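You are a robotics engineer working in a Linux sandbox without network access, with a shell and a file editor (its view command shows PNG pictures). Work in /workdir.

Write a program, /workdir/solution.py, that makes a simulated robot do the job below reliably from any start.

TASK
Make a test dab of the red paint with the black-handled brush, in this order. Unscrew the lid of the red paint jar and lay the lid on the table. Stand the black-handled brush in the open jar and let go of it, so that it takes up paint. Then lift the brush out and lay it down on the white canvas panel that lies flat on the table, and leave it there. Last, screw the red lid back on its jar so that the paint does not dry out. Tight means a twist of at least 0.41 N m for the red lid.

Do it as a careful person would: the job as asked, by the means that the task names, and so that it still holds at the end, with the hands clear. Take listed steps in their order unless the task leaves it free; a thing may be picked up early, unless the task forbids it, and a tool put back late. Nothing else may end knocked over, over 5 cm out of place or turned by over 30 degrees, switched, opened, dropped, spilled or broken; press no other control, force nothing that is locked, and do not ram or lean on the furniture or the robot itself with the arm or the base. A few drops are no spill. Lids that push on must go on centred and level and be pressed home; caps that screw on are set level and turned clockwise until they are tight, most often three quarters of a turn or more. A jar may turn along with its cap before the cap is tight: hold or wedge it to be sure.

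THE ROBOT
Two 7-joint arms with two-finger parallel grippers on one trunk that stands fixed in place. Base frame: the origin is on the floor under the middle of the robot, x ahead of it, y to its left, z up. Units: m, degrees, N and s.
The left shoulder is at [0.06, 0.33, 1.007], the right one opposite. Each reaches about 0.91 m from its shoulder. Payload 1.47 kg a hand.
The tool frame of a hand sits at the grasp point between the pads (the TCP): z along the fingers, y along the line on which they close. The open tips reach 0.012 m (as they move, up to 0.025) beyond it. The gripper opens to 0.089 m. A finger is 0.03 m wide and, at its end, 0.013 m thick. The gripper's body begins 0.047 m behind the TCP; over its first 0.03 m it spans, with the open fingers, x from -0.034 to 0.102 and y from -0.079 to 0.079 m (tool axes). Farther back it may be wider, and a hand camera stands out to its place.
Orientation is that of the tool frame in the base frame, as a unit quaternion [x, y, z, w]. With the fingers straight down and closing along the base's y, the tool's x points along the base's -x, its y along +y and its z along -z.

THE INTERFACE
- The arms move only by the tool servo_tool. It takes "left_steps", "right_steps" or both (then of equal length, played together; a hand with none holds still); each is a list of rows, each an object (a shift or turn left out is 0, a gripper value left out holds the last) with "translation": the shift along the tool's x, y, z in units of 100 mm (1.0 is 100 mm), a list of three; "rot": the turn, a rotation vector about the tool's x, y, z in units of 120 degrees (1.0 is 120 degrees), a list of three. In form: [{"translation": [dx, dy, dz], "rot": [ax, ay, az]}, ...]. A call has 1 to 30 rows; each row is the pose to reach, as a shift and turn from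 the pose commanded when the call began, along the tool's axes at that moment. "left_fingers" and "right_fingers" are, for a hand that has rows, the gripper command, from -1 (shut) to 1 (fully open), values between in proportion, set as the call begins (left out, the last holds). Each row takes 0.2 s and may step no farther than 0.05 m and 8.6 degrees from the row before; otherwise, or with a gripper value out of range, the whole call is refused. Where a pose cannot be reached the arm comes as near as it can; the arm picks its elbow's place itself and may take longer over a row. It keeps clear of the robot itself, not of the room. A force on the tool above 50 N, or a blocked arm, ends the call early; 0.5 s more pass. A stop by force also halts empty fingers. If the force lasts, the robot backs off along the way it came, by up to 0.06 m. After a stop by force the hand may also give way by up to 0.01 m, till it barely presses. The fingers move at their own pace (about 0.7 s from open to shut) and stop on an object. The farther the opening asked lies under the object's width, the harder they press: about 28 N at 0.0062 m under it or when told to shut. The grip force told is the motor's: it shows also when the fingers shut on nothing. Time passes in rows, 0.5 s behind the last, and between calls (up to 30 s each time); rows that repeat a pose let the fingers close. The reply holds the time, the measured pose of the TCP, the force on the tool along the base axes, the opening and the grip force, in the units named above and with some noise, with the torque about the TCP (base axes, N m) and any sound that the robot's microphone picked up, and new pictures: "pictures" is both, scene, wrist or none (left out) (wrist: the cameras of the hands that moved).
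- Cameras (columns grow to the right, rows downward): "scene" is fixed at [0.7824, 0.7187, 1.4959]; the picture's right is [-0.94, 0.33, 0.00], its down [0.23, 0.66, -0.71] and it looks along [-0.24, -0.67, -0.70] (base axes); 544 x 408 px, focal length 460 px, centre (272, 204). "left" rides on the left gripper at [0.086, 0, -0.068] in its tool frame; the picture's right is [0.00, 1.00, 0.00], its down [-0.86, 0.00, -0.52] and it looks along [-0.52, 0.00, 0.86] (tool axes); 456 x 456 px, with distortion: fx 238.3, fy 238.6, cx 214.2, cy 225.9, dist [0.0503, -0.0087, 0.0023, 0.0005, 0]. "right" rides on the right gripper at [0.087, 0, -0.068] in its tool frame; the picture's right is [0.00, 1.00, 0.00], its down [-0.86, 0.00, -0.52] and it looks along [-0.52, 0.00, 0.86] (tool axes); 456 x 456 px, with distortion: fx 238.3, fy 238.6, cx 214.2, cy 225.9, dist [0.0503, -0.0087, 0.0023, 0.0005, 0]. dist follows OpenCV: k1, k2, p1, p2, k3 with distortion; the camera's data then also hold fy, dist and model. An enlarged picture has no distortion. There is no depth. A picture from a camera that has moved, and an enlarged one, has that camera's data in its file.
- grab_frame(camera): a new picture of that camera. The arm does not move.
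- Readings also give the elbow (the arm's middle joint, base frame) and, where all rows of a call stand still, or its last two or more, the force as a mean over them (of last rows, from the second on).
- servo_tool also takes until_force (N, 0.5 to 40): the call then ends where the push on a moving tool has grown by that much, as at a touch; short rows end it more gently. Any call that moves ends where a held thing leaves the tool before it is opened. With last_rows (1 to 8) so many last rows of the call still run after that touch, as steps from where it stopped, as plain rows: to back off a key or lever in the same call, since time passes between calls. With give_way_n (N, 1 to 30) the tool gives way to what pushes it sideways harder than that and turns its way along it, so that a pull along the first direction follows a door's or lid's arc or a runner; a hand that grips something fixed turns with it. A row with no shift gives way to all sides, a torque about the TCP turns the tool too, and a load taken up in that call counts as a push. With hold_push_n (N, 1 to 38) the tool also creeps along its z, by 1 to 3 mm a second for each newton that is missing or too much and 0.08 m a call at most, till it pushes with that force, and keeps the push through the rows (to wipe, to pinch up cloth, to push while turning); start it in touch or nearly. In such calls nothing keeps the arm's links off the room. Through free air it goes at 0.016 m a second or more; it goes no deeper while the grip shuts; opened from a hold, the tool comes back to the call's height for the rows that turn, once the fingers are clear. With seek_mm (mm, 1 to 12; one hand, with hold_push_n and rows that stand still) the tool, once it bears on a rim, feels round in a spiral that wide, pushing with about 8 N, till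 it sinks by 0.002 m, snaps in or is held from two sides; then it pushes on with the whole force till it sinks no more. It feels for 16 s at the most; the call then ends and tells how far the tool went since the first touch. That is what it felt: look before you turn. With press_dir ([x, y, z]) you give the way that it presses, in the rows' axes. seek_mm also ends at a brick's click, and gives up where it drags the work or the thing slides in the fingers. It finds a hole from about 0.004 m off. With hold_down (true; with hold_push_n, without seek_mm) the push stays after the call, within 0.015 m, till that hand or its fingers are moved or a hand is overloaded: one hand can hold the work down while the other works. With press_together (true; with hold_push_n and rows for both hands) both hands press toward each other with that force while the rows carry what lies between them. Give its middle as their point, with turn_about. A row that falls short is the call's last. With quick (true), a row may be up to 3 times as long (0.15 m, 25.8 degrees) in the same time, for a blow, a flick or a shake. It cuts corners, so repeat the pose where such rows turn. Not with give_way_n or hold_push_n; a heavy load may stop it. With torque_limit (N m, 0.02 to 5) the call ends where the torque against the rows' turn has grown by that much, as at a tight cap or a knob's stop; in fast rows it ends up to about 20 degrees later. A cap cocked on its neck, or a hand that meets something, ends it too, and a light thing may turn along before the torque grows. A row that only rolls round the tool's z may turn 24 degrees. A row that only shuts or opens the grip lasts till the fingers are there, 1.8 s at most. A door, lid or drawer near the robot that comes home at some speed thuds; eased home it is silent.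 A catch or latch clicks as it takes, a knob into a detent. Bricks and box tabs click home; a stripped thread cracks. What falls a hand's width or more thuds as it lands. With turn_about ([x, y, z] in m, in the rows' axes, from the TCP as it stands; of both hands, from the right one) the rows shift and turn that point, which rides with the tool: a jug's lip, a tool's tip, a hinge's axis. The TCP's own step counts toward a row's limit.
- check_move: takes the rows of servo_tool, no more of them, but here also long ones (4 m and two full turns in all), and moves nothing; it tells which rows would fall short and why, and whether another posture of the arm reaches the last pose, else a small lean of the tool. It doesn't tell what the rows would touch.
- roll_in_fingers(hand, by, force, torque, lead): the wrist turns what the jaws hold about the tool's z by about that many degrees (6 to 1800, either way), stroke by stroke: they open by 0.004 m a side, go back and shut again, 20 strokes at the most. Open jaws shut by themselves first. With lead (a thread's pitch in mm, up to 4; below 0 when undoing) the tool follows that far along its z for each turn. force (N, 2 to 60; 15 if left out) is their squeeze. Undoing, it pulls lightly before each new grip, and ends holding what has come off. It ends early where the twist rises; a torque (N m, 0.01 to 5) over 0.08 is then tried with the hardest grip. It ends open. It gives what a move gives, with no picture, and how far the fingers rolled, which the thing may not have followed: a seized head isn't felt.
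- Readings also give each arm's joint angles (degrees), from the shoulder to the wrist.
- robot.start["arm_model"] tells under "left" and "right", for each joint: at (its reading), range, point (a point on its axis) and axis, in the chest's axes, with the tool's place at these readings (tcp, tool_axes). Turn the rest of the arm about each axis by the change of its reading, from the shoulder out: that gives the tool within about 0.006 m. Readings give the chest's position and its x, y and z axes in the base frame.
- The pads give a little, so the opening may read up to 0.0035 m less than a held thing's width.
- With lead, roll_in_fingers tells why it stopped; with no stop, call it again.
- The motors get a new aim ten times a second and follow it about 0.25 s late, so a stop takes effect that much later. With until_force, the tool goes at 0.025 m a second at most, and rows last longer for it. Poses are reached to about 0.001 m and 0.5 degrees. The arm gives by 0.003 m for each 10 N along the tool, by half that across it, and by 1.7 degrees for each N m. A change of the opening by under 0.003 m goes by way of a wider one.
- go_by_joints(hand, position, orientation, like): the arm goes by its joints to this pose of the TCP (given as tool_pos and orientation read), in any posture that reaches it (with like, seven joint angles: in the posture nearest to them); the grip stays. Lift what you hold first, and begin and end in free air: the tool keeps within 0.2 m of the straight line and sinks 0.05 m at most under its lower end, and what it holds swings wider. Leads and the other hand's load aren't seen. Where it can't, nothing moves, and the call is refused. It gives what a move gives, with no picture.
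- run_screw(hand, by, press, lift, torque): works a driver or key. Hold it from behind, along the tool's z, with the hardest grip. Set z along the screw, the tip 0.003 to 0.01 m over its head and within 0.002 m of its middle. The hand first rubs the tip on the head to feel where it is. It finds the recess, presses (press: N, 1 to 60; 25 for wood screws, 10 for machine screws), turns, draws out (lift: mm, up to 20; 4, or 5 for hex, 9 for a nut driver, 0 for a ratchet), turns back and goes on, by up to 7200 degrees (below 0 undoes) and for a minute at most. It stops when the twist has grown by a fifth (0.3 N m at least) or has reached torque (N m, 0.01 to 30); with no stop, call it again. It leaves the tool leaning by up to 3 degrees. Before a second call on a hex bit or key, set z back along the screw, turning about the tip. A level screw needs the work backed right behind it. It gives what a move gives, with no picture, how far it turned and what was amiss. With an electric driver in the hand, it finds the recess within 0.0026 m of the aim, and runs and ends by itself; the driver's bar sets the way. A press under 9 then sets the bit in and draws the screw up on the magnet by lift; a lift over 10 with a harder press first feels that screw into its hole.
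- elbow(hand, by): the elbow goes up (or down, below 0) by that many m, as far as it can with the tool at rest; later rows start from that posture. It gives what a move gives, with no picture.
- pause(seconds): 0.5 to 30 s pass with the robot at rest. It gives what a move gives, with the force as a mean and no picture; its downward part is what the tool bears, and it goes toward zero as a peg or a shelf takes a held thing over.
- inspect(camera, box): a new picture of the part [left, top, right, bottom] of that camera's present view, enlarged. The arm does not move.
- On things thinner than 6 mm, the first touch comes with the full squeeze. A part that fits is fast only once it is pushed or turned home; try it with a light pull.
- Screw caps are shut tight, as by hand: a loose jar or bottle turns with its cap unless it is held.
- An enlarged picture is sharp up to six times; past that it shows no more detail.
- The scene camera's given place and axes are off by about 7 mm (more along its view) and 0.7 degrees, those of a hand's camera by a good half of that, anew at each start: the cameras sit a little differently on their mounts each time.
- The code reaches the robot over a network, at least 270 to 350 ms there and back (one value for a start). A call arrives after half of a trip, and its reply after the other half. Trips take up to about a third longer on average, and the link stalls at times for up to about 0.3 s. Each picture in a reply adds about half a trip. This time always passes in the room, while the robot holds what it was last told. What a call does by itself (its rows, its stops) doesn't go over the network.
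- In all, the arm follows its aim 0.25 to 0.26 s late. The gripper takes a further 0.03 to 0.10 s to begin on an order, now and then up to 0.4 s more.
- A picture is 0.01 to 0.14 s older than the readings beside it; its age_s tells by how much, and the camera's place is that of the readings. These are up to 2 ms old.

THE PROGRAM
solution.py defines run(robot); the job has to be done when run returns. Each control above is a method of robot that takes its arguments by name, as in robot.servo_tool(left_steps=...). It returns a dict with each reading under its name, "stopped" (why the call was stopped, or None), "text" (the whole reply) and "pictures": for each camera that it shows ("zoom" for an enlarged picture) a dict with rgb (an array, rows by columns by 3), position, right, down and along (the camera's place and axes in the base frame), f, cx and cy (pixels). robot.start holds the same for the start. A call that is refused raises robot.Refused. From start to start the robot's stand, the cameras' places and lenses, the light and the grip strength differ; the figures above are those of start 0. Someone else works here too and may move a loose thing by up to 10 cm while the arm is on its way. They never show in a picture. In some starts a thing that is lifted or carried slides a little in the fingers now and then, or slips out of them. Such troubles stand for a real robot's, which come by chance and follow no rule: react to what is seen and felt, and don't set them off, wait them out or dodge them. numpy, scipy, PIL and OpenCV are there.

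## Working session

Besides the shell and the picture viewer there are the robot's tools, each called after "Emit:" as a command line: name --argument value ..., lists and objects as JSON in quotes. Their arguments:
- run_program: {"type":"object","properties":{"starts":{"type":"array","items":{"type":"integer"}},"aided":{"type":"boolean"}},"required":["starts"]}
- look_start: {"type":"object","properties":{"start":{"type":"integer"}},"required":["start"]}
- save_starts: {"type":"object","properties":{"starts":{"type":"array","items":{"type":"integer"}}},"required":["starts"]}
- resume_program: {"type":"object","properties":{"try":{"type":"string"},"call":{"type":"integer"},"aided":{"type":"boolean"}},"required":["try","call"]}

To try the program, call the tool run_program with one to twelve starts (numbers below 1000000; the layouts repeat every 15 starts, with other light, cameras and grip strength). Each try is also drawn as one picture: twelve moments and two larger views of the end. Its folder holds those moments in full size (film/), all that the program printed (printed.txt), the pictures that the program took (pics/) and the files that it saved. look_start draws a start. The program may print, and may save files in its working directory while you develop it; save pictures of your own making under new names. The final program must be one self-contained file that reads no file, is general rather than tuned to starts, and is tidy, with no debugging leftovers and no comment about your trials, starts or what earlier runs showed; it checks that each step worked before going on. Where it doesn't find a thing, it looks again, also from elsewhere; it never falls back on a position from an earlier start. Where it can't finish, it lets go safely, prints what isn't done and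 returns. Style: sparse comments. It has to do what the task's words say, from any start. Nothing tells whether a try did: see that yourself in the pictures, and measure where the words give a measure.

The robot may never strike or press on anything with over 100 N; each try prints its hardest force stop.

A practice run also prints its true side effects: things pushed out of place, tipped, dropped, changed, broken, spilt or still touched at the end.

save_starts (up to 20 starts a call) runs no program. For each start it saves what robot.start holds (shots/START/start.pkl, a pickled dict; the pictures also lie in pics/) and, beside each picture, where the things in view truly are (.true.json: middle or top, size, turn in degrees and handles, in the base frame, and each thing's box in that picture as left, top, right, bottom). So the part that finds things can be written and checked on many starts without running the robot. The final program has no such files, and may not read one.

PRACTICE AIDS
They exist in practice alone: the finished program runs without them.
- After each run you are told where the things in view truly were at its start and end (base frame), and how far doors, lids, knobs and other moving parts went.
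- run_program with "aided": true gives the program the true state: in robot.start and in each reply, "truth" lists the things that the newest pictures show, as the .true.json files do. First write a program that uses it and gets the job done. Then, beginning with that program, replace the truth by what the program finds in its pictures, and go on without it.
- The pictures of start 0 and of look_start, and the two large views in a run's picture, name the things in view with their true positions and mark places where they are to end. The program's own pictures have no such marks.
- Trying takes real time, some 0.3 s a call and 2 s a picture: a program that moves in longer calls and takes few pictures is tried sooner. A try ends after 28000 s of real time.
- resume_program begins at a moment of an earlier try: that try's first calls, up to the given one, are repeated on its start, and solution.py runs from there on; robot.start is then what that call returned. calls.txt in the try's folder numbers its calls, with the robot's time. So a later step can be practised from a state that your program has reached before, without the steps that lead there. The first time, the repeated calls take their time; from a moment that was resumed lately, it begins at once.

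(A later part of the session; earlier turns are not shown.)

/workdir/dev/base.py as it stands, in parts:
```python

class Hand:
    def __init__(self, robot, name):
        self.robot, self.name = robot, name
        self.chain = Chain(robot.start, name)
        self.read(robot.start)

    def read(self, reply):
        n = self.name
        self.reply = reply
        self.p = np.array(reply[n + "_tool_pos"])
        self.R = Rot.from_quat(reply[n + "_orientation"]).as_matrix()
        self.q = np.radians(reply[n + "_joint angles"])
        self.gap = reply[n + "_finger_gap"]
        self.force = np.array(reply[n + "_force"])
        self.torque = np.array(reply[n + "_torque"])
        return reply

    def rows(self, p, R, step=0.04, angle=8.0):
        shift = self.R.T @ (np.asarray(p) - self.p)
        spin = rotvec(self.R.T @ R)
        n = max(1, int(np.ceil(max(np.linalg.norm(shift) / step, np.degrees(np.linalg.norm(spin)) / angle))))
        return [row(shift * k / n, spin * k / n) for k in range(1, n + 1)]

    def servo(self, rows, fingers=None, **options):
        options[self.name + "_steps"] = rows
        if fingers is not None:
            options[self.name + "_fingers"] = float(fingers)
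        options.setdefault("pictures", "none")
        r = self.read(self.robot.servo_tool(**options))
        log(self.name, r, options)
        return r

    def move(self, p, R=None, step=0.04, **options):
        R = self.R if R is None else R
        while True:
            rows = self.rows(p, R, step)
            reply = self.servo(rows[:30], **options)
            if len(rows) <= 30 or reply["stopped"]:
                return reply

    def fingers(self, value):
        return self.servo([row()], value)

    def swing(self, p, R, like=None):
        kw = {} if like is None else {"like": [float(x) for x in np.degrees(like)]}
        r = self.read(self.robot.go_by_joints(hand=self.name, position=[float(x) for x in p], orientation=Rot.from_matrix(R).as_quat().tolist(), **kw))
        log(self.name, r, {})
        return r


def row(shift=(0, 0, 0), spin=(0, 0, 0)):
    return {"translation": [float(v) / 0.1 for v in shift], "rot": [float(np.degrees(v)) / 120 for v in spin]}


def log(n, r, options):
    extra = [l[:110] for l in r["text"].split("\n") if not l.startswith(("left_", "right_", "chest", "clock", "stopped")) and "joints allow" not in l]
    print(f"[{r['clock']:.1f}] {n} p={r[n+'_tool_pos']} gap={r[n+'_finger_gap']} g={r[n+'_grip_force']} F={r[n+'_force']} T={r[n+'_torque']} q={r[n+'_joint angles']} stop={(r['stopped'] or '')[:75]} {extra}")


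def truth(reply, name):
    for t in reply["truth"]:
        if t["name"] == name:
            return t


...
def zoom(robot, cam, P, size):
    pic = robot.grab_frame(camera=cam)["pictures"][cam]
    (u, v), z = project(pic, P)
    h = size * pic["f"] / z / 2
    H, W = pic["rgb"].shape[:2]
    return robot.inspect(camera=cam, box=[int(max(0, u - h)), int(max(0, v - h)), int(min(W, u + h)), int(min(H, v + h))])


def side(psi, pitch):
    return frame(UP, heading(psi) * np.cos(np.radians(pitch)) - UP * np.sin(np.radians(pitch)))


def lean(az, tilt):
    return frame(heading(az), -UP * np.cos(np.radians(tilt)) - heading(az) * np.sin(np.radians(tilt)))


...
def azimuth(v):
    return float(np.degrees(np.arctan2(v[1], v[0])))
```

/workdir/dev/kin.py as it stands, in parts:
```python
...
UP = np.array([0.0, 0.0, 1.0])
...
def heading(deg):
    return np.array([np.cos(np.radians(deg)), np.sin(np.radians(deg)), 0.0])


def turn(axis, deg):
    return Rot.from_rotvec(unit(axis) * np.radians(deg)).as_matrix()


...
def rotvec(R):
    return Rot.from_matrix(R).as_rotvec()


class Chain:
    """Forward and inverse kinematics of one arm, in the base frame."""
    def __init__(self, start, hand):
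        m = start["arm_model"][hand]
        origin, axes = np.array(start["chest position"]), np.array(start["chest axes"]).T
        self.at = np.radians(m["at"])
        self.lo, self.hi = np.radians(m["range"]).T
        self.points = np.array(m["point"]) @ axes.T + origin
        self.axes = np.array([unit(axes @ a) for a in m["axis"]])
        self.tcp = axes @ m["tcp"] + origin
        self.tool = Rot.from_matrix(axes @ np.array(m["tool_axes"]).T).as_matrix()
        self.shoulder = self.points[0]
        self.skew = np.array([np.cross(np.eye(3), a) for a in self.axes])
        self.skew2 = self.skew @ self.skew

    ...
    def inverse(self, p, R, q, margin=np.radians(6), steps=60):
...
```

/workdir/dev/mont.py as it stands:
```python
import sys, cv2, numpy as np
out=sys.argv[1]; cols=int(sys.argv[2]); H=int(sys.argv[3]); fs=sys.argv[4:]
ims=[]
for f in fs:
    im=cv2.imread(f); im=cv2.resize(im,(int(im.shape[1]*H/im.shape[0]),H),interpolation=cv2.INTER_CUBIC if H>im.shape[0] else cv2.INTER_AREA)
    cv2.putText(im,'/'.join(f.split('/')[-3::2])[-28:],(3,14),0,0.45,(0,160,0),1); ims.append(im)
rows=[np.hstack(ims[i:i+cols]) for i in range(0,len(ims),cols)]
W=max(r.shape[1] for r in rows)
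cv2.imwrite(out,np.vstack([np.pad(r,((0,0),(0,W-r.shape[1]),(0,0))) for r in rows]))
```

View /workdir/tmp/a.png

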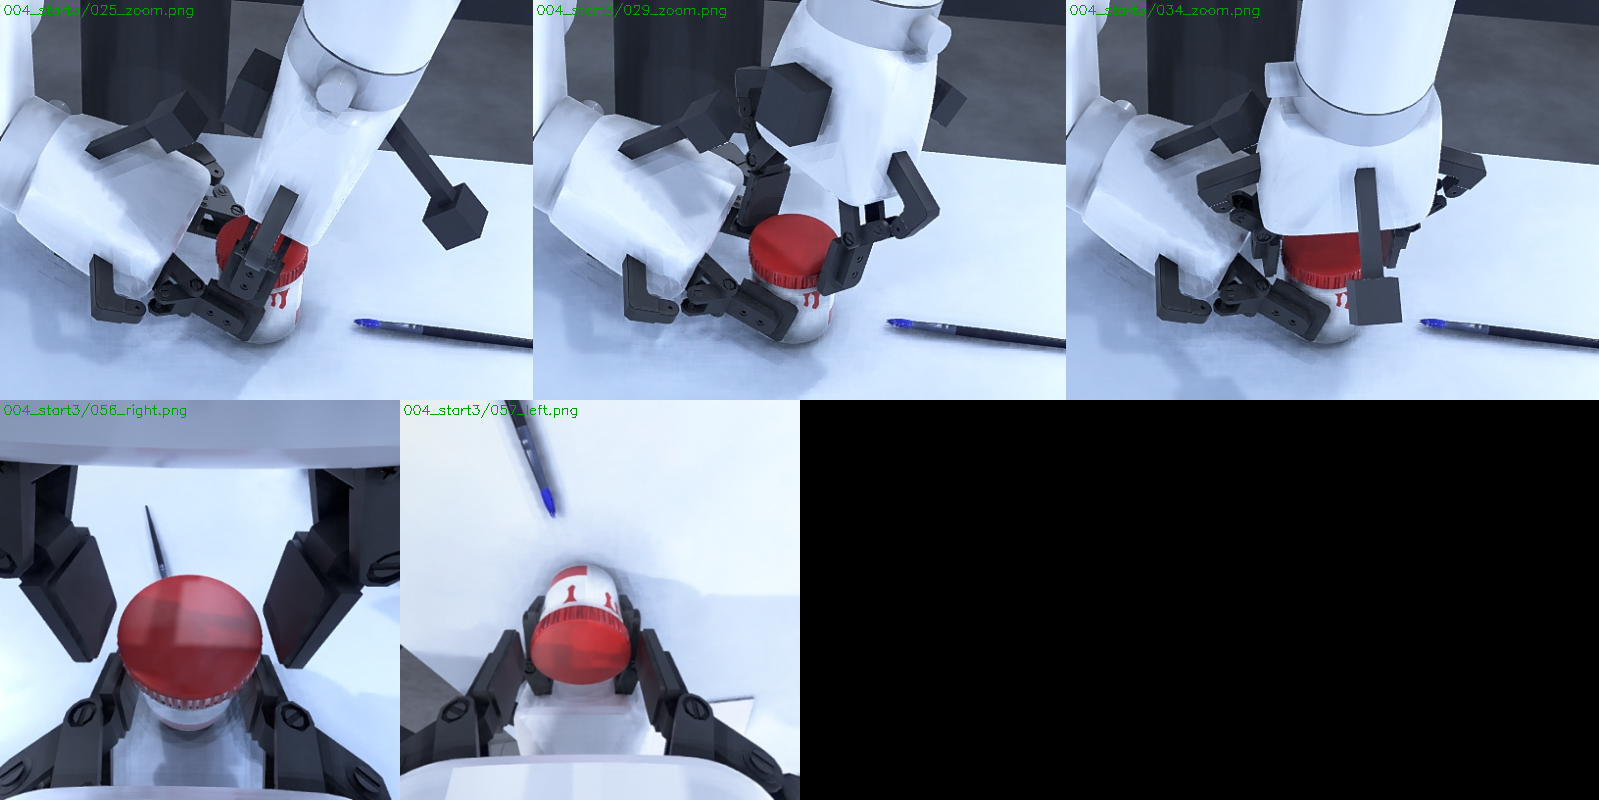

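```bash
cd /workdir; python3 - <<'EOF'
s=open('dev/base.py').read()
a=s.index("class Hand"); b=s.index("def row(")
s=s[:a]+'''class Hand:
    def __init__(self, robot, name):
        self.robot, self.name = robot, name
        start = robot.start
        if "arm_model" not in start:
            start = MODEL
        self.chain = Chain(start, name)
        self.read(robot.start)
        self.aim_p, self.aim_R = self.p, self.R

    def read(self, reply):
        n = self.name
        self.reply = reply
        self.p = np.array(reply[n + "_tool_pos"])
        self.R = Rot.from_quat(reply[n + "_orientation"]).as_matrix()
        self.q = np.radians(reply[n + "_joint angles"])
        self.gap = reply[n + "_finger_gap"]
        self.force = np.array(reply[n + "_force"])
        self.torque = np.array(reply[n + "_torque"])
        return reply

    def play(self, poses, fingers=None, **options):
        p0, R0 = self.aim_p, self.aim_R
        options[self.name + "_steps"] = [row(R0.T @ (p - p0), rotvec(R0.T @ R)) for p, R in poses]
        if fingers is not None:
            options[self.name + "_fingers"] = float(fingers)
        options.setdefault("pictures", "none")
        r = self.read(self.robot.servo_tool(**options))
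        self.aim_p, self.aim_R = poses[-1]
        if r["stopped"] or "hold_push_n" in options or np.linalg.norm(self.aim_p - self.p) > 0.008:
            self.aim_p, self.aim_R = self.p, self.R
        log(self.name, r, options)
        return r

    def line(self, p, R, step=0.04, angle=8.0):
        shift, spin = p - self.aim_p, rotvec(R @ self.aim_R.T)
        n = max(1, int(np.ceil(max(np.linalg.norm(shift) / step, np.degrees(np.linalg.norm(spin)) / angle))))
        return [(self.aim_p + shift * k / n, Rot.from_rotvec(spin * k / n).as_matrix() @ self.aim_R) for k in range(1, n + 1)]

    def move(self, p, R=None, step=0.04, **options):
        poses = self.line(np.asarray(p), self.aim_R if R is None else R, step)
        for i in range(0, len(poses), 30):
            reply = self.play(poses[i:i + 30], **options)
            if reply["stopped"]:
                break
        return reply

    def settle(self, p, R):
        for _ in range(3):
            if np.linalg.norm(p - self.p) < 0.0005 and np.linalg.norm(rotvec(R @ self.R.T)) < 0.006:
                break
            self.aim_p, self.aim_R = self.p, self.R
            self.move(p, R)

    def fingers(self, value):
        return self.play([(self.aim_p, self.aim_R)], value)

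    def rest(self, n=3):
        return self.play([(self.aim_p, self.aim_R)] * n)

    def arc(self, pivot, by, step=8.0, rise=0.0, **options):
        n = max(1, int(np.ceil(abs(by) / step)))
        turns = [turn(UP, by * k / n) for k in range(1, n + 1)]
        return self.play([(pivot + T @ (self.aim_p - pivot) + UP * rise * (k + 1) / n, T @ self.aim_R) for k, T in enumerate(turns)], **options)

    def swing(self, p, R, like=None):
        kw = {} if like is None else {"like": [float(x) for x in np.degrees(like)]}
        r = self.read(self.robot.go_by_joints(hand=self.name, position=[float(x) for x in p], orientation=Rot.from_matrix(R).as_quat().tolist(), **kw))
        self.aim_p, self.aim_R = p, R
        log(self.name, r, {})
        return r


'''+s[b:]
import pickle
st=pickle.load(open('shots/3/start.pkl','rb'))
s+="\n\nMODEL = "+repr({k:st[k] for k in ("arm_model","chest position","chest axes")})+"\n"
open('dev/base.py','w').write(s)
EOF
cat > dev/e4.py <<'EOF'


def tr(robot):
    r = robot.grab_frame(camera="scene")
    print("   TRUTH", [(t["name"], t["centre"], t["yaw"], t["tilt"]) for t in r["truth"] if "red" in t["name"]])


def run(robot):
    L, Rh = Hand(robot, "left"), Hand(robot, "right")
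    jar = np.array(truth(robot.start, "jar of red paint")["centre"])
    psi = 75
    R = lean(psi, 10)
    p = jar + [0, 0.05, 0.15]
    L.swing(p, R, L.chain.inverse(p, R, np.radians([20, 30, 0, 90, 0, 60, 90])))
    R = side(psi, 19)
    P = np.array([jar[0], jar[1], 0.777]) - 0.012 * R[:, 2]
    pre = P - 0.06 * heading(psi)
    q = Rh.chain.inverse(pre + 0.1 * UP, R, np.radians([27, 49, -3, 105, 125, 61, -150]))
    Rh.swing(pre + 0.1 * UP, R, q)
    Rh.move(pre + 0.02 * UP, R)
    Rh.move(pre, R, until_force=4)
    Rh.move(P, R, until_force=4)
    Rh.settle(P, R)
    Rh.fingers(-1)
    c = np.array([jar[0], jar[1], 0.809])
    R2 = lean(psi - 45, 10)
    top = c - 0.0165 * R2[:, 2]
    L.move(top + 0.025 * UP + 0.02 * heading(psi), R2, fingers=0.6)
    L.move(top + 0.025 * UP, R2)
    L.move(top, R2, until_force=3)
    L.settle(top, R2)
    for k in range(12):
        L.fingers(-1)
        if k == 0:
            for j in range(6):
                L.arc(c, 2.5, step=1.25)
            L.arc(c, 75, rise=0.0006)
        else:
            L.arc(c, 90, rise=0.0007)
        L.rest()
        tr(robot)
        p0 = L.aim_p
        r = L.move(p0 + 0.004 * UP, step=0.001, until_force=5)
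        if not r["stopped"]:
            L.rest()
            r = L.move(p0 + 0.01 * UP, step=0.001, until_force=5)
            if not r["stopped"]:
                break
        L.move(p0)
        L.fingers(0.55)
        L.arc(c, -90)
    L.move(L.aim_p + 0.03 * UP, step=0.01)
    tr(robot)
    zoom(robot, "right", jar + 0.04 * UP, 0.1)
    zoom(robot, "left", jar + 0.04 * UP, 0.12)
    zoom(robot, "scene", jar + 0.04 * UP, 0.15)
EOF
cat dev/kin.py dev/base.py dev/e4.py > solution.py
```

```text
(no output)
```

Emit:
run_program --starts '[3]' --aided true

```text
start 3: the program ran to its end; ended at 50 s after 36 calls; force stops 0; side effects: red jar is still touched; red jar/cap is still touched; picture: runs/005_start3/film.png
truly, at the start (base frame, m): jar of red paint middle [0.65, 0.15, 0.781], turned -90.0 degrees; paint brush middle [0.65, 0.3, 0.753], turned -90.0 degrees; small canvas panel middle [0.68, -0.16, 0.752], turned -90.0 degrees; red lid middle [0.65, 0.15, 0.809], turned -90.0 degrees
truly, at the end (base frame, m): jar of red paint middle [0.649, 0.156, 0.803], turned -78.0 degrees; paint brush middle [0.65, 0.3, 0.753], turned -90.0 degrees; small canvas panel middle [0.68, -0.16, 0.752], turned -90.0 degrees; red lid middle [0.648, 0.157, 0.831], turned 0.0 degrees; rinse glass middle [0.935, 0.126, 0.779], turned -105.0 degrees; black turntable middle [0.986, 0.318, 0.813], turned to -0.0 degrees (shut 0.0, open 360.0)
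truly, parts that move: black turntable turns from 0 (shut) to 360 (open) degrees: -0 at the start, -0 to -0 on the way, -0 at the end
stop= []
[24.2] left p=[0.6522, 0.1515, 0.8247] gap=0.0705 g=0.0 F=[0.2, 0.0, 0.2] T=[-0.01, -0.02, 0.0] q=[9.0, 43.3, 7.7, 77.6, 1.9, 66.3, 44.0] stop= []
[25.2] left p=[0.6521, 0.1516, 0.8248] gap=0.0705 g=0.0 F=[0.3, 0.1, 0.1] T=[0.02, -0.01, 0.03] q=[9.0, 43.7, 7.7, 76.8, 2.0, 67.2, 43.9] stop= []
[27.1] left p=[0.6525, 0.1513, 0.825] gap=0.0574 g=27.8 F=[-0.4, -0.6, 0.2] T=[-0.01, -0.01, 0.02] q=[8.9, 43.7, 7.7, 76.8, 2.1, 67.1, 43.9] stop= []
[28.3] left p=[0.6527, 0.1512, 0.8249] gap=0.0574 g=27.6 F=[-1.7, -0.1, 2.4] T=[0.02, 0.1, -0.65] q=[9.0, 43.7, 7.5, 76.8, 2.5, 67.0, 45.3] stop= []
[29.6] left p=[0.6522, 0.1507, 0.8248] gap=0.0574 g=27.5 F=[-1.5, -0.6, 0.1] T=[-0.02, 0.14, -0.48] q=[9.2, 43.3, 7.1, 77.6, 3.1, 66.3, 47.6] stop= []
[30.8] left p=[0.6519, 0.1508, 0.8249] gap=0.0574 g=27.7 F=[-2.4, -2.3, 0.2] T=[-0.07, 0.11, -0.36] q=[9.2, 42.9, 6.9, 78.4, 3.9, 65.6, 49.3] stop= []
[32.0] left p=[0.6517, 0.1507, 0.8248] gap=0.0574 g=27.5 F=[-2.8, -2.0, -0.2] T=[-0.11, 0.15, -0.43] q=[9.4, 42.5, 6.5, 79.0, 4.4, 65.1, 51.5] stop= []
[33.2] left p=[0.6518, 0.1508, 0.8249] gap=0.0574 g=27.8 F=[-1.0, -1.5, 0.0] T=[-0.09, 0.26, -0.51] q=[9.5, 42.1, 6.2, 79.7, 5.0, 64.3, 53.4] stop= []
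[34.4] left p=[0.6516, 0.1515, 0.8246] gap=0.0574 g=28.0 F=[-1.4, -2.0, 1.2] T=[-0.06, 0.19, -0.69] q=[9.7, 41.8, 5.8, 80.3, 5.5, 63.7, 55.4] stop= []
[37.2] left p=[0.6492, 0.1512, 0.8254] gap=0.0574 g=27.6 F=[1.1, -1.9, 0.2] T=[-0.15, -0.02, -0.02] q=[22.3, 32.7, -8.5, 98.4, 17.3, 43.4, 123.4] stop= []
[38.6] left p=[0.6492, 0.151, 0.8254] gap=0.0574 g=27.5 F=[1.3, -2.1, 0.6] T=[-0.18, -0.04, -0.01] q=[22.3, 32.7, -8.6, 98.4, 17.2, 43.4, 123.4] stop= []
   TRUTH [('jar of red paint', [0.65, 0.149, 0.781], -78.0, 0), ('red lid', [0.65, 0.149, 0.81], 0.0, 0)]
[40.9] left p=[0.6482, 0.1523, 0.8267] gap=0.0574 g=28.0 F=[3.0, -1.9, -3.5] T=[-0.07, -0.11, 0.05] q=[22.4, 32.4, -8.7, 98.6, 17.1, 43.5, 123.6] stop= []
[42.3] left p=[0.6482, 0.1524, 0.8269] gap=0.0574 g=27.9 F=[3.3, -1.5, -3.9] T=[-0.07, -0.13, -0.01] q=[22.4, 32.4, -8.7, 98.6, 17.0, 43.5, 123.6] stop= []
[44.5] left p=[0.6483, 0.1529, 0.8296] gap=0.0574 g=27.6 F=[3.9, -1.3, -7.7] T=[0.0, -0.25, 0.06] q=[22.6, 32.1, -8.9, 98.5, 16.8, 43.9, 123.8] stop= []
[46.2] left p=[0.6469, 0.1588, 0.8475] gap=0.0574 g=27.1 F=[11.4, 2.6, -24.9] T=[0.09, -0.69, 0.0] q=[22.9, 30.1, -9.8, 98.6, 15.6, 45.9, 124.7] stop= []
   TRUTH [('jar of red paint', [0.649, 0.156, 0.803], -78.0, 3), ('red lid', [0.648, 0.157, 0.832], 0.0, 3)]
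```

```bash
cd /workdir; d=$(ls -d runs/* | tail -1); sed -e 's/ q=\[[^]]*\]//' $d/printed.txt | cut -c1-220 | head -70
```

```text
[2.8] left p=[0.6501, 0.1997, 0.9309] gap=0.0888 g=0.1 F=[-1.0, -1.4, 0.8] T=[0.02, 0.01, -0.01] stop= []
[5.9] right p=[0.6319, 0.0805, 0.8808] gap=0.0887 g=0.1 F=[-0.1, -0.7, -0.3] T=[0.05, 0.02, 0.0] stop= []
[7.3] right p=[0.6301, 0.0843, 0.801] gap=0.0887 g=0.2 F=[0.3, -0.9, -0.6] T=[0.02, 0.02, 0.01] stop= []
[8.9] right p=[0.6309, 0.0831, 0.7809] gap=0.0887 g=0.1 F=[0.4, -0.1, -0.9] T=[-0.02, 0.01, 0.02] stop= []
[12.1] right p=[0.6458, 0.1402, 0.7802] gap=0.0887 g=0.1 F=[0.0, 0.1, 0.0] T=[0.03, -0.03, 0.01] stop= []
[13.1] right p=[0.6477, 0.139, 0.7811] gap=0.0887 g=0.3 F=[0.3, 0.1, 0.0] T=[0.0, 0.0, 0.01] stop= []
[14.1] right p=[0.6465, 0.1379, 0.781] gap=0.0887 g=0.0 F=[0.1, -0.6, -0.5] T=[-0.01, 0.0, -0.01] stop= []
[15.1] right p=[0.6477, 0.1397, 0.7807] gap=0.0887 g=0.1 F=[-0.3, 0.2, 0.1] T=[0.01, 0.01, 0.01] stop= []
[17.1] right p=[0.6479, 0.1396, 0.7812] gap=0.0545 g=27.4 F=[-0.7, -0.3, -0.4] T=[-0.01, 0.04, 0.01] stop= []
[19.1] left p=[0.6583, 0.1694, 0.8518] gap=0.0705 g=0.0 F=[-0.2, 0.0, 1.1] T=[0.0, 0.0, 0.01] stop= []
[20.2] left p=[0.6537, 0.1505, 0.8498] gap=0.0705 g=0.1 F=[-0.2, -0.9, 0.6] T=[-0.03, 0.0, 0.0] stop= []
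[22.0] left p=[0.6531, 0.152, 0.8252] gap=0.0705 g=0.1 F=[-0.8, -0.4, 0.8] T=[0.01, 0.0, 0.01] stop= []
[23.2] left p=[0.6522, 0.1511, 0.8264] gap=0.0705 g=0.1 F=[0.7, 0.1, 0.0] T=[0.01, -0.01, 0.02] stop= []
[24.2] left p=[0.6522, 0.1515, 0.8247] gap=0.0705 g=0.0 F=[0.2, 0.0, 0.2] T=[-0.01, -0.02, 0.0] stop= []
[25.2] left p=[0.6521, 0.1516, 0.8248] gap=0.0705 g=0.0 F=[0.3, 0.1, 0.1] T=[0.02, -0.01, 0.03] stop= []
[27.1] left p=[0.6525, 0.1513, 0.825] gap=0.0574 g=27.8 F=[-0.4, -0.6, 0.2] T=[-0.01, -0.01, 0.02] stop= []
[28.3] left p=[0.6527, 0.1512, 0.8249] gap=0.0574 g=27.6 F=[-1.7, -0.1, 2.4] T=[0.02, 0.1, -0.65] stop= []
[29.6] left p=[0.6522, 0.1507, 0.8248] gap=0.0574 g=27.5 F=[-1.5, -0.6, 0.1] T=[-0.02, 0.14, -0.48] stop= []
[30.8] left p=[0.6519, 0.1508, 0.8249] gap=0.0574 g=27.7 F=[-2.4, -2.3, 0.2] T=[-0.07, 0.11, -0.36] stop= []
[32.0] left p=[0.6517, 0.1507, 0.8248] gap=0.0574 g=27.5 F=[-2.8, -2.0, -0.2] T=[-0.11, 0.15, -0.43] stop= []
[33.2] left p=[0.6518, 0.1508, 0.8249] gap=0.0574 g=27.8 F=[-1.0, -1.5, 0.0] T=[-0.09, 0.26, -0.51] stop= []
[34.4] left p=[0.6516, 0.1515, 0.8246] gap=0.0574 g=28.0 F=[-1.4, -2.0, 1.2] T=[-0.06, 0.19, -0.69] stop= []
[37.2] left p=[0.6492, 0.1512, 0.8254] gap=0.0574 g=27.6 F=[1.1, -1.9, 0.2] T=[-0.15, -0.02, -0.02] stop= []
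[38.6] left p=[0.6492, 0.151, 0.8254] gap=0.0574 g=27.5 F=[1.3, -2.1, 0.6] T=[-0.18, -0.04, -0.01] stop= []
   TRUTH [('jar of red paint', [0.65, 0.149, 0.781], -78.0, 0), ('red lid', [0.65, 0.149, 0.81], 0.0, 0)]
[40.9] left p=[0.6482, 0.1523, 0.8267] gap=0.0574 g=28.0 F=[3.0, -1.9, -3.5] T=[-0.07, -0.11, 0.05] stop= []
[42.3] left p=[0.6482, 0.1524, 0.8269] gap=0.0574 g=27.9 F=[3.3, -1.5, -3.9] T=[-0.07, -0.13, -0.01] stop= []
[44.5] left p=[0.6483, 0.1529, 0.8296] gap=0.0574 g=27.6 F=[3.9, -1.3, -7.7] T=[0.0, -0.25, 0.06] stop= []
[46.2] left p=[0.6469, 0.1588, 0.8475] gap=0.0574 g=27.1 F=[11.4, 2.6, -24.9] T=[0.09, -0.69, 0.0] stop= []
   TRUTH [('jar of red paint', [0.649, 0.156, 0.803], -78.0, 3), ('red lid', [0.648, 0.157, 0.832], 0.0, 3)]
```

```bash
cd /workdir; sed -n 15,19p runs/005_start3/calls.txt; cat runs/005_start3/pics/*right.json | tr '}' '\n' | cut -c1-160; cat > dev/e5.py <<'EOF'


def tr(r):
    print("   TRUTH", [(t["centre"], t["yaw"], t["tilt"]) for t in r["truth"] if "red" in t["name"]], "R", r["right_tool_pos"], r["right_finger_gap"], r["right_force"], r["right_torque"])


def run(robot):
    L, Rh = Hand(robot, "left"), Hand(robot, "right")
    print(list(robot.start))
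    c = np.array([0.6505, 0.15, 0.809])
    tr(L.move(L.p - 0.005 * UP, step=0.002))
    for j in range(14):
        tr(L.arc(c, 1.5, step=1.5))
    for j in range(6):
        tr(L.arc(c, 4, step=2))
EOF
cat dev/kin.py dev/base.py dev/e5.py > solution.py
```

```text
15 25.2 s servo_tool
16 27.1 s servo_tool
17 28.3 s servo_tool
18 29.6 s servo_tool
19 30.8 s servo_tool
{"position": [0.2994, -0.0678, 1.1352], "right": [-0.0011, 1.0, -0.0004], "down": [0.856, 0.0011, 0.5171], "along": [0.5171, 0.0002, -0.856], "f": 238.3, "cx": 
{"position": [0.6371, 0.1085, 0.9027], "right": [0.9692, -0.2463, 0.0049], "down": [-0.1809, -0.7252, -0.6644], "along": [0.1671, 0.643, -0.7474], "f": 238.3, "
```

Emit:
resume_program --try "005_start3" --call 16 --aided true

```text
start 3: the program ran to its end; ended at 49 s after 21 calls; force stops 0; side effects: red jar is still touched; red jar/cap is still touched; picture: runs/006_start3/film.png
truly, at the start (base frame, m): jar of red paint middle [0.65, 0.15, 0.781], turned -90.0 degrees; paint brush middle [0.65, 0.3, 0.753], turned -90.0 degrees; small canvas panel middle [0.68, -0.16, 0.752], turned -90.0 degrees; red lid middle [0.65, 0.15, 0.809], turned -90.0 degrees
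truly, at the end (base frame, m): jar of red paint middle [0.65, 0.147, 0.781], turned -77.0 degrees; paint brush middle [0.65, 0.3, 0.753], turned -90.0 degrees; small canvas panel middle [0.68, -0.16, 0.752], turned -90.0 degrees; red lid middle [0.65, 0.147, 0.809], turned -46.0 degrees; rinse glass middle [0.935, 0.126, 0.779], turned -105.0 degrees; black turntable middle [0.986, 0.318, 0.813], turned to -0.0 degrees (shut 0.0, open 360.0)
truly, parts that move: black turntable turns from 0 (shut) to 360 (open) degrees: -0 at the start, -0 to -0 on the way, -0 at the end
76.0, 0), ([0.65, 0.147, 0.809], -74.0, 0)] R [0.6485, 0.1406, 0.7811] 0.0532 [4.4, 2.6, -0.6] [0.02, 0.0, 0.7]
[41.0] left p=[0.6516, 0.1486, 0.8249] gap=0.0571 g=27.6 F=[-2.8, -1.9, 7.1] T=[0.0, 0.09, -0.73] q=[10.1, 41.2, 5.3, 81.4, 6.5, 62.5, 59.0] stop= []
   TRUTH [([0.65, 0.147, 0.781], -76.0, 0), ([0.65, 0.147, 0.809], -72.0, 0)] R [0.6485, 0.1406, 0.7811] 0.0532 [4.7, 3.3, 0.0] [0.05, 0.02, 0.71]
[42.0] left p=[0.6515, 0.1487, 0.8249] gap=0.0571 g=28.0 F=[-3.0, -2.3, 6.9] T=[0.07, 0.12, -0.77] q=[10.1, 41.0, 5.1, 81.8, 6.9, 62.0, 60.0] stop= []
   TRUTH [([0.65, 0.147, 0.781], -76.0, 0), ([0.65, 0.147, 0.809], -71.0, 0)] R [0.6484, 0.1406, 0.7811] 0.0532 [3.9, 3.3, -0.2] [-0.03, -0.03, 0.72]
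[43.2] left p=[0.6514, 0.1488, 0.825] gap=0.0571 g=27.7 F=[-3.2, -2.6, 7.2] T=[0.05, 0.15, -0.67] q=[10.5, 40.4, 4.5, 82.9, 7.9, 60.9, 63.4] stop= []
   TRUTH [([0.65, 0.147, 0.781], -76.0, 0), ([0.65, 0.147, 0.809], -67.0, 0)] R [0.6484, 0.1406, 0.7811] 0.0532 [3.6, 3.3, -0.2] [-0.05, 0.0, 0.63]
[44.4] left p=[0.6512, 0.1487, 0.8249] gap=0.0571 g=27.7 F=[-2.8, -2.4, 6.4] T=[-0.03, 0.12, -0.55] q=[11.0, 39.8, 3.7, 83.9, 8.7, 59.9, 67.3] stop= []
   TRUTH [([0.65, 0.147, 0.781], -76.0, 0), ([0.65, 0.147, 0.809], -63.0, 0)] R [0.6483, 0.1405, 0.781] 0.0532 [3.5, 0.7, 0.1] [0.07, 0.02, 0.57]
[45.6] left p=[0.6512, 0.1488, 0.825] gap=0.0571 g=27.5 F=[-3.9, -1.3, 7.3] T=[0.06, 0.17, -0.41] q=[11.4, 39.3, 3.1, 85.0, 9.7, 58.7, 70.8] stop= []
   TRUTH [([0.65, 0.147, 0.781], -76.0, 0), ([0.65, 0.147, 0.809], -58.0, 0)] R [0.6483, 0.1406, 0.7811] 0.0532 [2.8, 2.6, 0.1] [0.04, 0.07, 0.45]
[46.8] left p=[0.6508, 0.1489, 0.825] gap=0.0571 g=27.9 F=[-2.9, -3.1, 6.6] T=[-0.1, 0.13, -0.28] q=[12.0, 38.6, 2.4, 86.2, 10.4, 57.4, 74.4] stop= []
   TRUTH [([0.65, 0.147, 0.781], -77.0, 0), ([0.65, 0.147, 0.809], -54.0, 0)] R [0.6482, 0.1405, 0.781] 0.0532 [3.9, 2.6, -0.1] [0.11, 0.0, 0.25]
[48.0] left p=[0.6507, 0.1492, 0.8251] gap=0.0571 g=27.7 F=[-3.5, -2.5, 8.8] T=[0.04, 0.17, -0.16] q=[12.3, 38.0, 1.7, 87.4, 11.5, 56.2, 77.9] stop= []
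   TRUTH [([0.65, 0.147, 0.781], -77.0, 0), ([0.65, 0.147, 0.809], -50.0, 0)] R [0.6482, 0.1406, 0.7811] 0.0532 [2.5, 3.6, 0.1] [0.01, 0.03, 0.14]
[49.3] left p=[0.6507, 0.1492, 0.8252] gap=0.0571 g=27.5 F=[-3.4, -2.4, 6.8] T=[0.06, 0.15, -0.1] q=[12.9, 37.5, 1.0, 88.4, 12.3, 55.1, 81.3] stop= []
   TRUTH [([0.65, 0.147, 0.781], -77.0, 0), ([0.65, 0.147, 0.809], -46.0, 0)] R [0.6483, 0.1406, 0.7811] 0.0532 [3.6, 2.4, -0.2] [-0.01, -0.01, 0.07]
```

```bash
cd /workdir; d=$(ls -d runs/* | tail -1); echo $d; sed -e 's/ q=\[[^]]*\]//' $d/printed.txt | cut -c1-220 | head -24
```

```text
runs/006_start3
['stopped', 'text', 'clock', 'left_tool_pos', 'left_orientation', 'left_force', 'left_mean force', 'left_torque', 'left_finger_gap', 'left_grip_force', 'left_joint angles', 'left_elbow', 'right_tool_pos', 'right_orientat
[27.7] left p=[0.6531, 0.1505, 0.8249] gap=0.0571 g=28.2 F=[-2.6, -0.7, 6.8] T=[0.02, 0.15, -0.02] stop= []
   TRUTH [([0.652, 0.15, 0.781], -91.0, 0), ([0.652, 0.15, 0.809], -91.0, 0)] R [0.6491, 0.1394, 0.7803] 0.0547 [2.8, -0.5, -0.5] [0.04, 0.12, 0.02]
[28.7] left p=[0.6532, 0.1506, 0.8249] gap=0.0571 g=28.2 F=[-3.9, -0.2, 7.2] T=[0.08, 0.16, -0.46] stop= []
   TRUTH [([0.652, 0.15, 0.781], -90.0, 0), ([0.652, 0.15, 0.809], -90.0, 0)] R [0.6493, 0.1395, 0.7803] 0.0547 [4.0, 0.8, 0.4] [0.07, 0.08, 0.4]
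[29.7] left p=[0.6527, 0.1503, 0.8249] gap=0.0571 g=27.9 F=[-3.3, 0.3, 7.5] T=[0.05, 0.14, -0.58] stop= []
   TRUTH [([0.651, 0.149, 0.781], -89.0, 0), ([0.651, 0.149, 0.809], -88.0, 0)] R [0.649, 0.1396, 0.7803] 0.0547 [4.0, 0.9, -0.5] [0.03, 0.07, 0.51]
[30.7] left p=[0.6526, 0.1502, 0.8247] gap=0.0571 g=27.4 F=[-2.5, 0.0, 7.5] T=[0.1, 0.19, -0.57] stop= []
   TRUTH [([0.651, 0.149, 0.781], -87.0, 0), ([0.651, 0.149, 0.809], -87.0, 0)] R [0.6491, 0.1397, 0.7803] 0.0541 [3.5, 1.0, 0.4] [-0.03, 0.02, 0.45]
[31.7] left p=[0.6524, 0.1499, 0.8247] gap=0.0571 g=27.6 F=[-2.5, -1.1, 6.6] T=[0.09, 0.14, -0.42] stop= []
   TRUTH [([0.651, 0.149, 0.781], -85.0, 0), ([0.651, 0.149, 0.809], -85.0, 0)] R [0.6489, 0.1399, 0.7805] 0.0541 [2.8, 1.3, -0.2] [0.01, 0.03, 0.32]
[32.7] left p=[0.652, 0.1496, 0.8247] gap=0.0571 g=28.0 F=[-1.9, -1.1, 6.0] T=[0.02, 0.08, -0.41] stop= []
   TRUTH [([0.651, 0.148, 0.781], -84.0, 0), ([0.65, 0.148, 0.809], -84.0, 0)] R [0.6487, 0.1402, 0.7806] 0.0534 [3.2, 0.6, -1.4] [0.0, 0.0, 0.33]
[33.9] left p=[0.6517, 0.1496, 0.8247] gap=0.0571 g=28.0 F=[-1.6, -0.5, 4.8] T=[-0.05, 0.15, -0.33] stop= []
   TRUTH [([0.65, 0.148, 0.781], -82.0, 0), ([0.65, 0.148, 0.809], -82.0, 0)] R [0.6482, 0.1402, 0.7807] 0.0534 [0.9, 1.3, 0.2] [0.01, -0.11, 0.32]
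[34.9] left p=[0.6517, 0.1495, 0.8247] gap=0.0571 g=27.9 F=[-0.9, -1.9, 7.1] T=[0.03, 0.13, -0.52] stop= []
   TRUTH [([0.65, 0.148, 0.781], -81.0, 0), ([0.65, 0.148, 0.809], -81.0, 0)] R [0.6483, 0.1401, 0.7809] 0.0536 [2.6, 2.3, -0.7] [-0.01, -0.1, 0.46]
[35.9] left p=[0.6516, 0.1495, 0.8247] gap=0.0571 g=28.0 F=[-3.7, -2.5, 6.8] T=[0.1, 0.22, -0.62] stop= []
   TRUTH [([0.65, 0.148, 0.781], -80.0, 0), ([0.65, 0.148, 0.809], -80.0, 0)] R [0.6483, 0.1402, 0.7809] 0.0536 [2.8, 1.2, 0.2] [-0.01, -0.06, 0.55]
[36.9] left p=[0.6516, 0.1491, 0.8248] gap=0.0571 g=27.8 F=[-1.4, -1.5, 6.0] T=[0.0, 0.11, -0.62] stop= []
   TRUTH [([0.65, 0.148, 0.781], -79.0, 0), ([0.65, 0.148, 0.809], -78.0, 0)] R [0.6481, 0.1405, 0.7809] 0.0528 [2.5, 2.2, 0.6] [0.02, 0.01, 0.56]
[37.9] left p=[0.6517, 0.1489, 0.8248] gap=0.0571 g=27.7 F=[-3.2, -1.2, 7.7] T=[0.08, 0.13, -0.7] stop= []
   TRUTH [([0.65, 0.148, 0.781], -77.0, 0), ([0.65, 0.148, 0.809], -77.0, 0)] R [0.6484, 0.1407, 0.781] 0.0532 [5.4, 3.3, 0.5] [0.01, 0.02, 0.64]
[38.9] left p=[0.6517, 0.1488, 0.8249] gap=0.0571 g=27.9 F=[-3.9, -1.4, 7.3] T=[0.08, 0.12, -0.75] stop= []
```

```bash
cd /workdir; tail -2 runs/006_start3/calls.txt; cat > dev/e6.py <<'EOF'


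def tr(r):
    print("   TRUTH", [(t["centre"], t["yaw"], t["tilt"]) for t in r["truth"] if "red" in t["name"]], "R", r["right_tool_pos"], r["right_finger_gap"], r.get("right_mean force"), r.get("left_mean force"))


def run(robot):
    L, Rh = Hand(robot, "left"), Hand(robot, "right")
    psi = 75
    c = np.array([0.650, 0.147, 0.809])
    L.fingers(0.55)
    for k in range(10):
        R2 = lean(psi - 45, 10)
        top = c - 0.0165 * R2[:, 2] + UP * 0.0006 * k
        L.arc(c, psi - 45 - azimuth(L.R[:, 0]))
        L.move(top, R2)
        L.fingers(-1)
        L.arc(c, 90, rise=0.0007)
        tr(L.rest(4))
        p0 = L.aim_p
        L.move(p0 + 0.006 * UP, step=0.002)
        r = L.rest(4)
        tr(r)
        if r["left_mean force"][2] > -1.5:
            break
        L.move(p0)
        L.fingers(0.55)
    L.move(L.aim_p + 0.02 * UP, step=0.005, until_force=3)
    tr(L.rest(4))
    jar = np.array([0.65, 0.147, 0.781])
    zoom(robot, "right", jar + 0.04 * UP, 0.1)
    zoom(robot, "left", jar + 0.04 * UP, 0.12)
    zoom(robot, "scene", jar + 0.04 * UP, 0.15)
    L.move(L.aim_p + 0.03 * UP + 0.08 * heading(psi), step=0.02, until_force=3)
    zoom(robot, "right", jar + 0.03 * UP, 0.09)
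    zoom(robot, "scene", jar + 0.04 * UP, 0.15)
    print(robot.grab_frame(camera="left")["truth"])
EOF
cat dev/kin.py dev/base.py dev/e6.py > solution.py
```

```text
36 48.0 s servo_tool
37 49.3 s servo_tool
```

Emit:
resume_program --try "006_start3" --call 37 --aided true

```text
start 3: the program ran to its end; ended at 110 s after 40 calls; force stops 0; side effects: red jar is still touched; red jar/cap is still touched; picture: runs/007_start3/film.png
truly, at the start (base frame, m): jar of red paint middle [0.65, 0.15, 0.781], turned -90.0 degrees; paint brush middle [0.65, 0.3, 0.753], turned -90.0 degrees; small canvas panel middle [0.68, -0.16, 0.752], turned -90.0 degrees; red lid middle [0.65, 0.15, 0.809], turned -90.0 degrees
truly, at the end (base frame, m): jar of red paint middle [0.65, 0.146, 0.781], turned -77.0 degrees; paint brush middle [0.65, 0.3, 0.753], turned -90.0 degrees; small canvas panel middle [0.68, -0.16, 0.752], turned -90.0 degrees; red lid middle [0.672, 0.223, 0.867], turned -136.0 degrees; rinse glass middle [0.935, 0.126, 0.779], turned -105.0 degrees; black turntable middle [0.986, 0.318, 0.813], turned to -0.0 degrees (shut 0.0, open 360.0)
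truly, parts that move: black turntable turns from 0 (shut) to 360 (open) degrees: -0 at the start, -0 to -0 on the way, -0 at the end
, 0.01, 0.03] q=[10.8, 43.3, 5.4, 76.7, 3.8, 66.9, 43.1] stop= []
[92.3] left p=[0.6488, 0.1497, 0.8301] gap=0.0571 g=27.5 F=[-3.6, -0.1, 2.0] T=[0.04, -0.03, -0.02] q=[24.3, 32.4, -10.8, 98.3, 18.6, 44.0, 123.0] stop= []
[93.9] left p=[0.6488, 0.1498, 0.8301] gap=0.0571 g=27.9 F=[-3.9, -0.6, 3.6] T=[0.01, 0.01, 0.01] q=[24.3, 32.4, -10.8, 98.3, 18.6, 44.1, 123.1] stop= []
   TRUTH [([0.651, 0.145, 0.781], -77.0, 0), ([0.652, 0.145, 0.812], -136.0, 1)] R [0.6493, 0.1388, 0.781] 0.0531 [3.28, -0.03, -0.59] [-3.67, 0.19, 3.3]
[95.5] left p=[0.649, 0.1504, 0.8341] gap=0.0571 g=27.7 F=[-3.9, -0.3, -1.3] T=[0.0, 0.02, -0.05] q=[24.3, 32.1, -10.9, 97.9, 18.5, 44.8, 123.2] stop= []
[97.1] left p=[0.649, 0.1504, 0.8343] gap=0.0571 g=28.1 F=[-3.6, -0.2, -0.6] T=[0.04, 0.09, 0.02] q=[24.3, 32.1, -10.9, 97.9, 18.4, 44.9, 123.2] stop= []
   TRUTH [([0.651, 0.145, 0.781], -77.0, 0), ([0.652, 0.145, 0.816], -136.0, 1)] R [0.6489, 0.139, 0.781] 0.0531 [2.96, -0.1, -0.13] [-2.93, -0.14, -0.89]
[98.9] left p=[0.6501, 0.1506, 0.8556] gap=0.0571 g=27.9 F=[-0.1, 0.0, -0.2] T=[0.01, 0.0, 0.03] q=[24.5, 30.3, -11.4, 97.2, 17.7, 47.2, 123.7] stop= []
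[100.5] left p=[0.65, 0.1505, 0.8552] gap=0.0571 g=27.8 F=[-0.1, 0.0, 0.1] T=[0.0, -0.05, 0.0] q=[24.5, 30.3, -11.4, 97.1, 17.7, 47.2, 123.7] stop= []
   TRUTH [([0.65, 0.146, 0.781], -77.0, 0), ([0.653, 0.146, 0.837], -136.0, 1)] R [0.648, 0.1393, 0.7807] 0.0531 [-0.27, 0.6, 0.16] [-0.14, 0.03, 0.12]
[107.6] left p=[0.6693, 0.2286, 0.886] gap=0.0571 g=27.6 F=[0.0, 0.5, -0.1] T=[-0.03, 0.0, 0.01] q=[17.8, 29.0, -13.1, 93.7, 18.2, 53.2, 116.4] stop= []
[{'name': 'jar of red paint', 'centre': [0.65, 0.146, 0.781], 'size': [0.055, 0.055, 0.062], 'yaw': -77.0, 'tilt': 0, 'foot_top_z': [0.75, 0.812]}, {'name': 'paint brush', 'centre': [0.65, 0.3, 0.753], 'size': [0.175, 0.007, 0.007], 'yaw': -90.0, 'tilt': 1, 'foot_top_z': [0.748, 0.758]}, {'name': 'small canvas panel', 'centre': [0.68, -0.16, 0.752], 'size': [0.203, 0.254, 0.004], 'yaw': -90.0, 'tilt': 0, 'foot_top_z': [0.75, 0.754]}, {'name': 'red lid', 'centre': [0.672, 0.223, 0.867], 'size': [0.058, 0.058, 0.012], 'yaw': -136.0, 'tilt': 1, 'foot_top_z': [0.861, 0.874]}, {'name': 'rinse glass', 'centre': [0.935, 0.126, 0.779], 'size': [0.05, 0.049, 0.058], 'yaw': -105.0, 'tilt': 0, 'foot_top_z': [0.75, 0.808]}, {'name': 'black turntable', 'centre': [0.986, 0.318, 0.813], 'moves': 'turns', 'axis': [0.0, 0.0, 1.0], 'pivot': [0.986, 0.318, 0.81], 'now': -0.0, 'shut_open': [0.0, 360.0]}]
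```

```bash
cd /workdir; d=$(ls -d runs/* | tail -1); echo $d; grep TRUTH $d/printed.txt | cut -c1-220; python3 dev/mont.py tmp/a.png 3 400 $d/pics/*zoom.png $(ls $d/pics/*left.png | tail -1)
```

```text
runs/007_start3
   TRUTH [([0.651, 0.146, 0.781], -77.0, 0), ([0.651, 0.146, 0.81], 44.0, 0)] R [0.6487, 0.1397, 0.7807] 0.0531 [2.61, 1.04, 0.07] [-3.49, -1.29, 6.65]
   TRUTH [([0.651, 0.146, 0.782], -77.0, 0), ([0.651, 0.146, 0.811], 44.0, 0)] R [0.649, 0.1401, 0.7819] 0.0531 [2.3, 1.2, 1.51] [-2.54, -1.19, -2.5]
   TRUTH [([0.651, 0.146, 0.781], -77.0, 0), ([0.651, 0.146, 0.811], 134.0, 0)] R [0.6488, 0.1396, 0.7808] 0.0531 [2.61, 0.55, -0.16] [-3.3, -1.09, 5.62]
   TRUTH [([0.65, 0.147, 0.782], -77.0, 0), ([0.65, 0.147, 0.812], 134.0, 0)] R [0.6484, 0.1407, 0.7818] 0.0531 [1.97, 1.85, 0.59] [-2.21, -2.0, -1.63]
   TRUTH [([0.651, 0.145, 0.781], -77.0, 0), ([0.652, 0.145, 0.812], -136.0, 1)] R [0.6493, 0.1388, 0.781] 0.0531 [3.28, -0.03, -0.59] [-3.67, 0.19, 3.3]
   TRUTH [([0.651, 0.145, 0.781], -77.0, 0), ([0.652, 0.145, 0.816], -136.0, 1)] R [0.6489, 0.139, 0.781] 0.0531 [2.96, -0.1, -0.13] [-2.93, -0.14, -0.89]
   TRUTH [([0.65, 0.146, 0.781], -77.0, 0), ([0.653, 0.146, 0.837], -136.0, 1)] R [0.648, 0.1393, 0.7807] 0.0531 [-0.27, 0.6, 0.16] [-0.14, 0.03, 0.12]
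```

View /workdir/tmp/a.png

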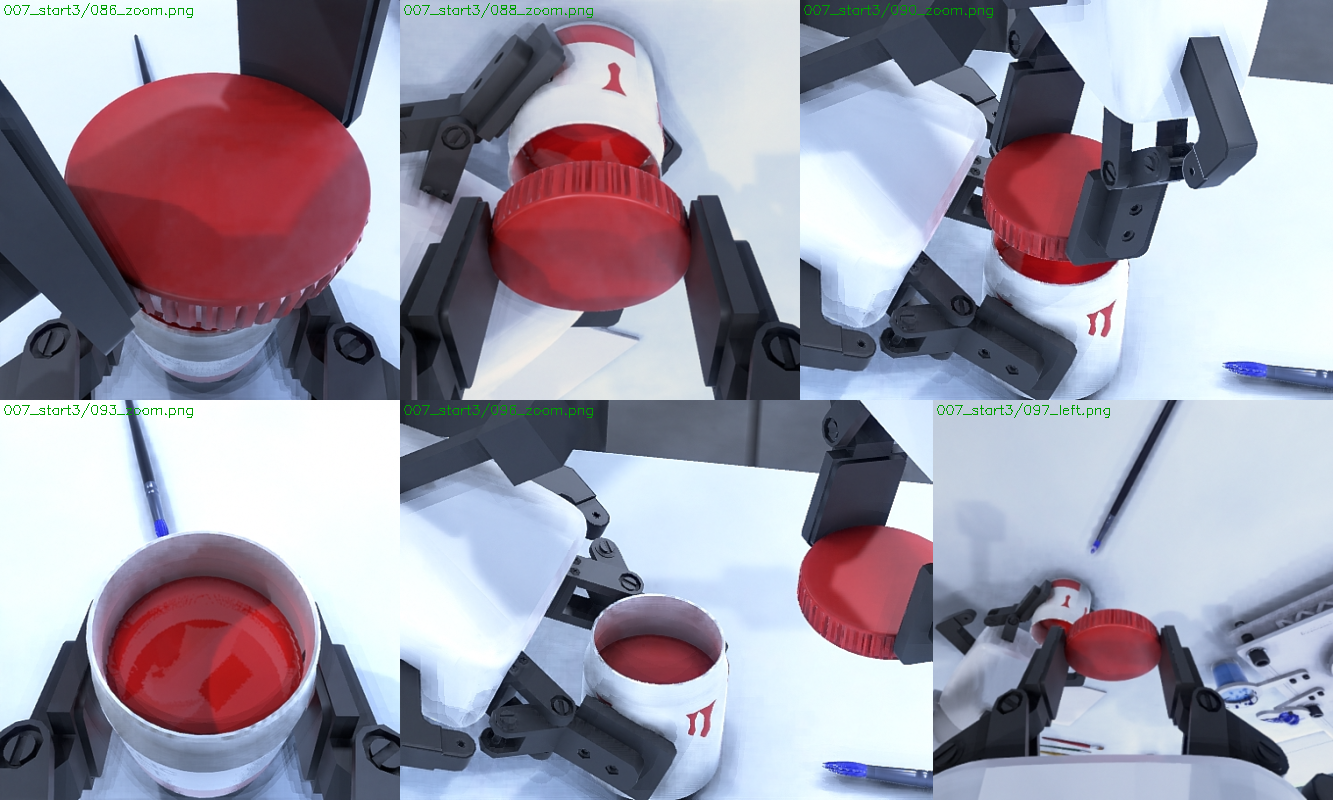

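```bash
cd /workdir
python3 - <<'EOF'
import pickle, numpy as np, cv2
ims=[]
for i in (0,1,4,5,10,12,13,17):
    s=pickle.load(open(f'shots/{i}/start.pkl','rb'))
    im=s['pictures']['right']['rgb'][150:].copy(); cv2.putText(im,str(i),(5,25),0,0.8,(255,255,0),2); ims.append(im)
s=pickle.load(open(f'shots/11/start.pkl','rb'))
z=cv2.resize(s['pictures']['scene']['rgb'][160:262,0:152],(456,306),interpolation=cv2.INTER_CUBIC); ims.append(z)
cv2.imwrite('tmp/a.png',np.vstack([np.hstack(ims[r*3:r*3+3]) for r in range(3)])[...,::-1])
for i in range(20):
    s=pickle.load(open(f'shots/{i}/start.pkl','rb'))
    o=[]
    for h in ('left','right'):
        p=s['pictures'][h]; o.append((p['position']-s[h+'_tool_pos']).round(4).tolist()+[p['f'],p['cx'],p['cy']])
    if i<6: print(i,o)
EOF
```

```text
0 [[-0.0869, -0.0005, 0.0679, 238.3, 214.2, 225.9], [-0.0866, -0.0002, 0.0671, 238.3, 214.2, 225.9]]
1 [[-0.087, -0.0003, 0.068, 238.3, 214.2, 225.9], [-0.0865, 0.0, 0.067, 238.3, 214.2, 225.9]]
2 [[-0.0864, -0.0003, 0.0678, 238.3, 214.2, 225.9], [-0.0867, 0.0, 0.0674, 238.3, 214.2, 225.9]]
3 [[-0.0867, 0.0005, 0.0681, 238.3, 214.2, 225.9], [-0.0865, 0.0003, 0.067, 238.3, 214.2, 225.9]]
4 [[-0.0868, 0.0002, 0.068, 238.3, 214.2, 225.9], [-0.0867, 0.0001, 0.0672, 238.3, 214.2, 225.9]]
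5 [[-0.0863, -0.0006, 0.0676, 238.3, 214.2, 225.9], [-0.0865, -0.0002, 0.0671, 238.3, 214.2, 225.9]]
```

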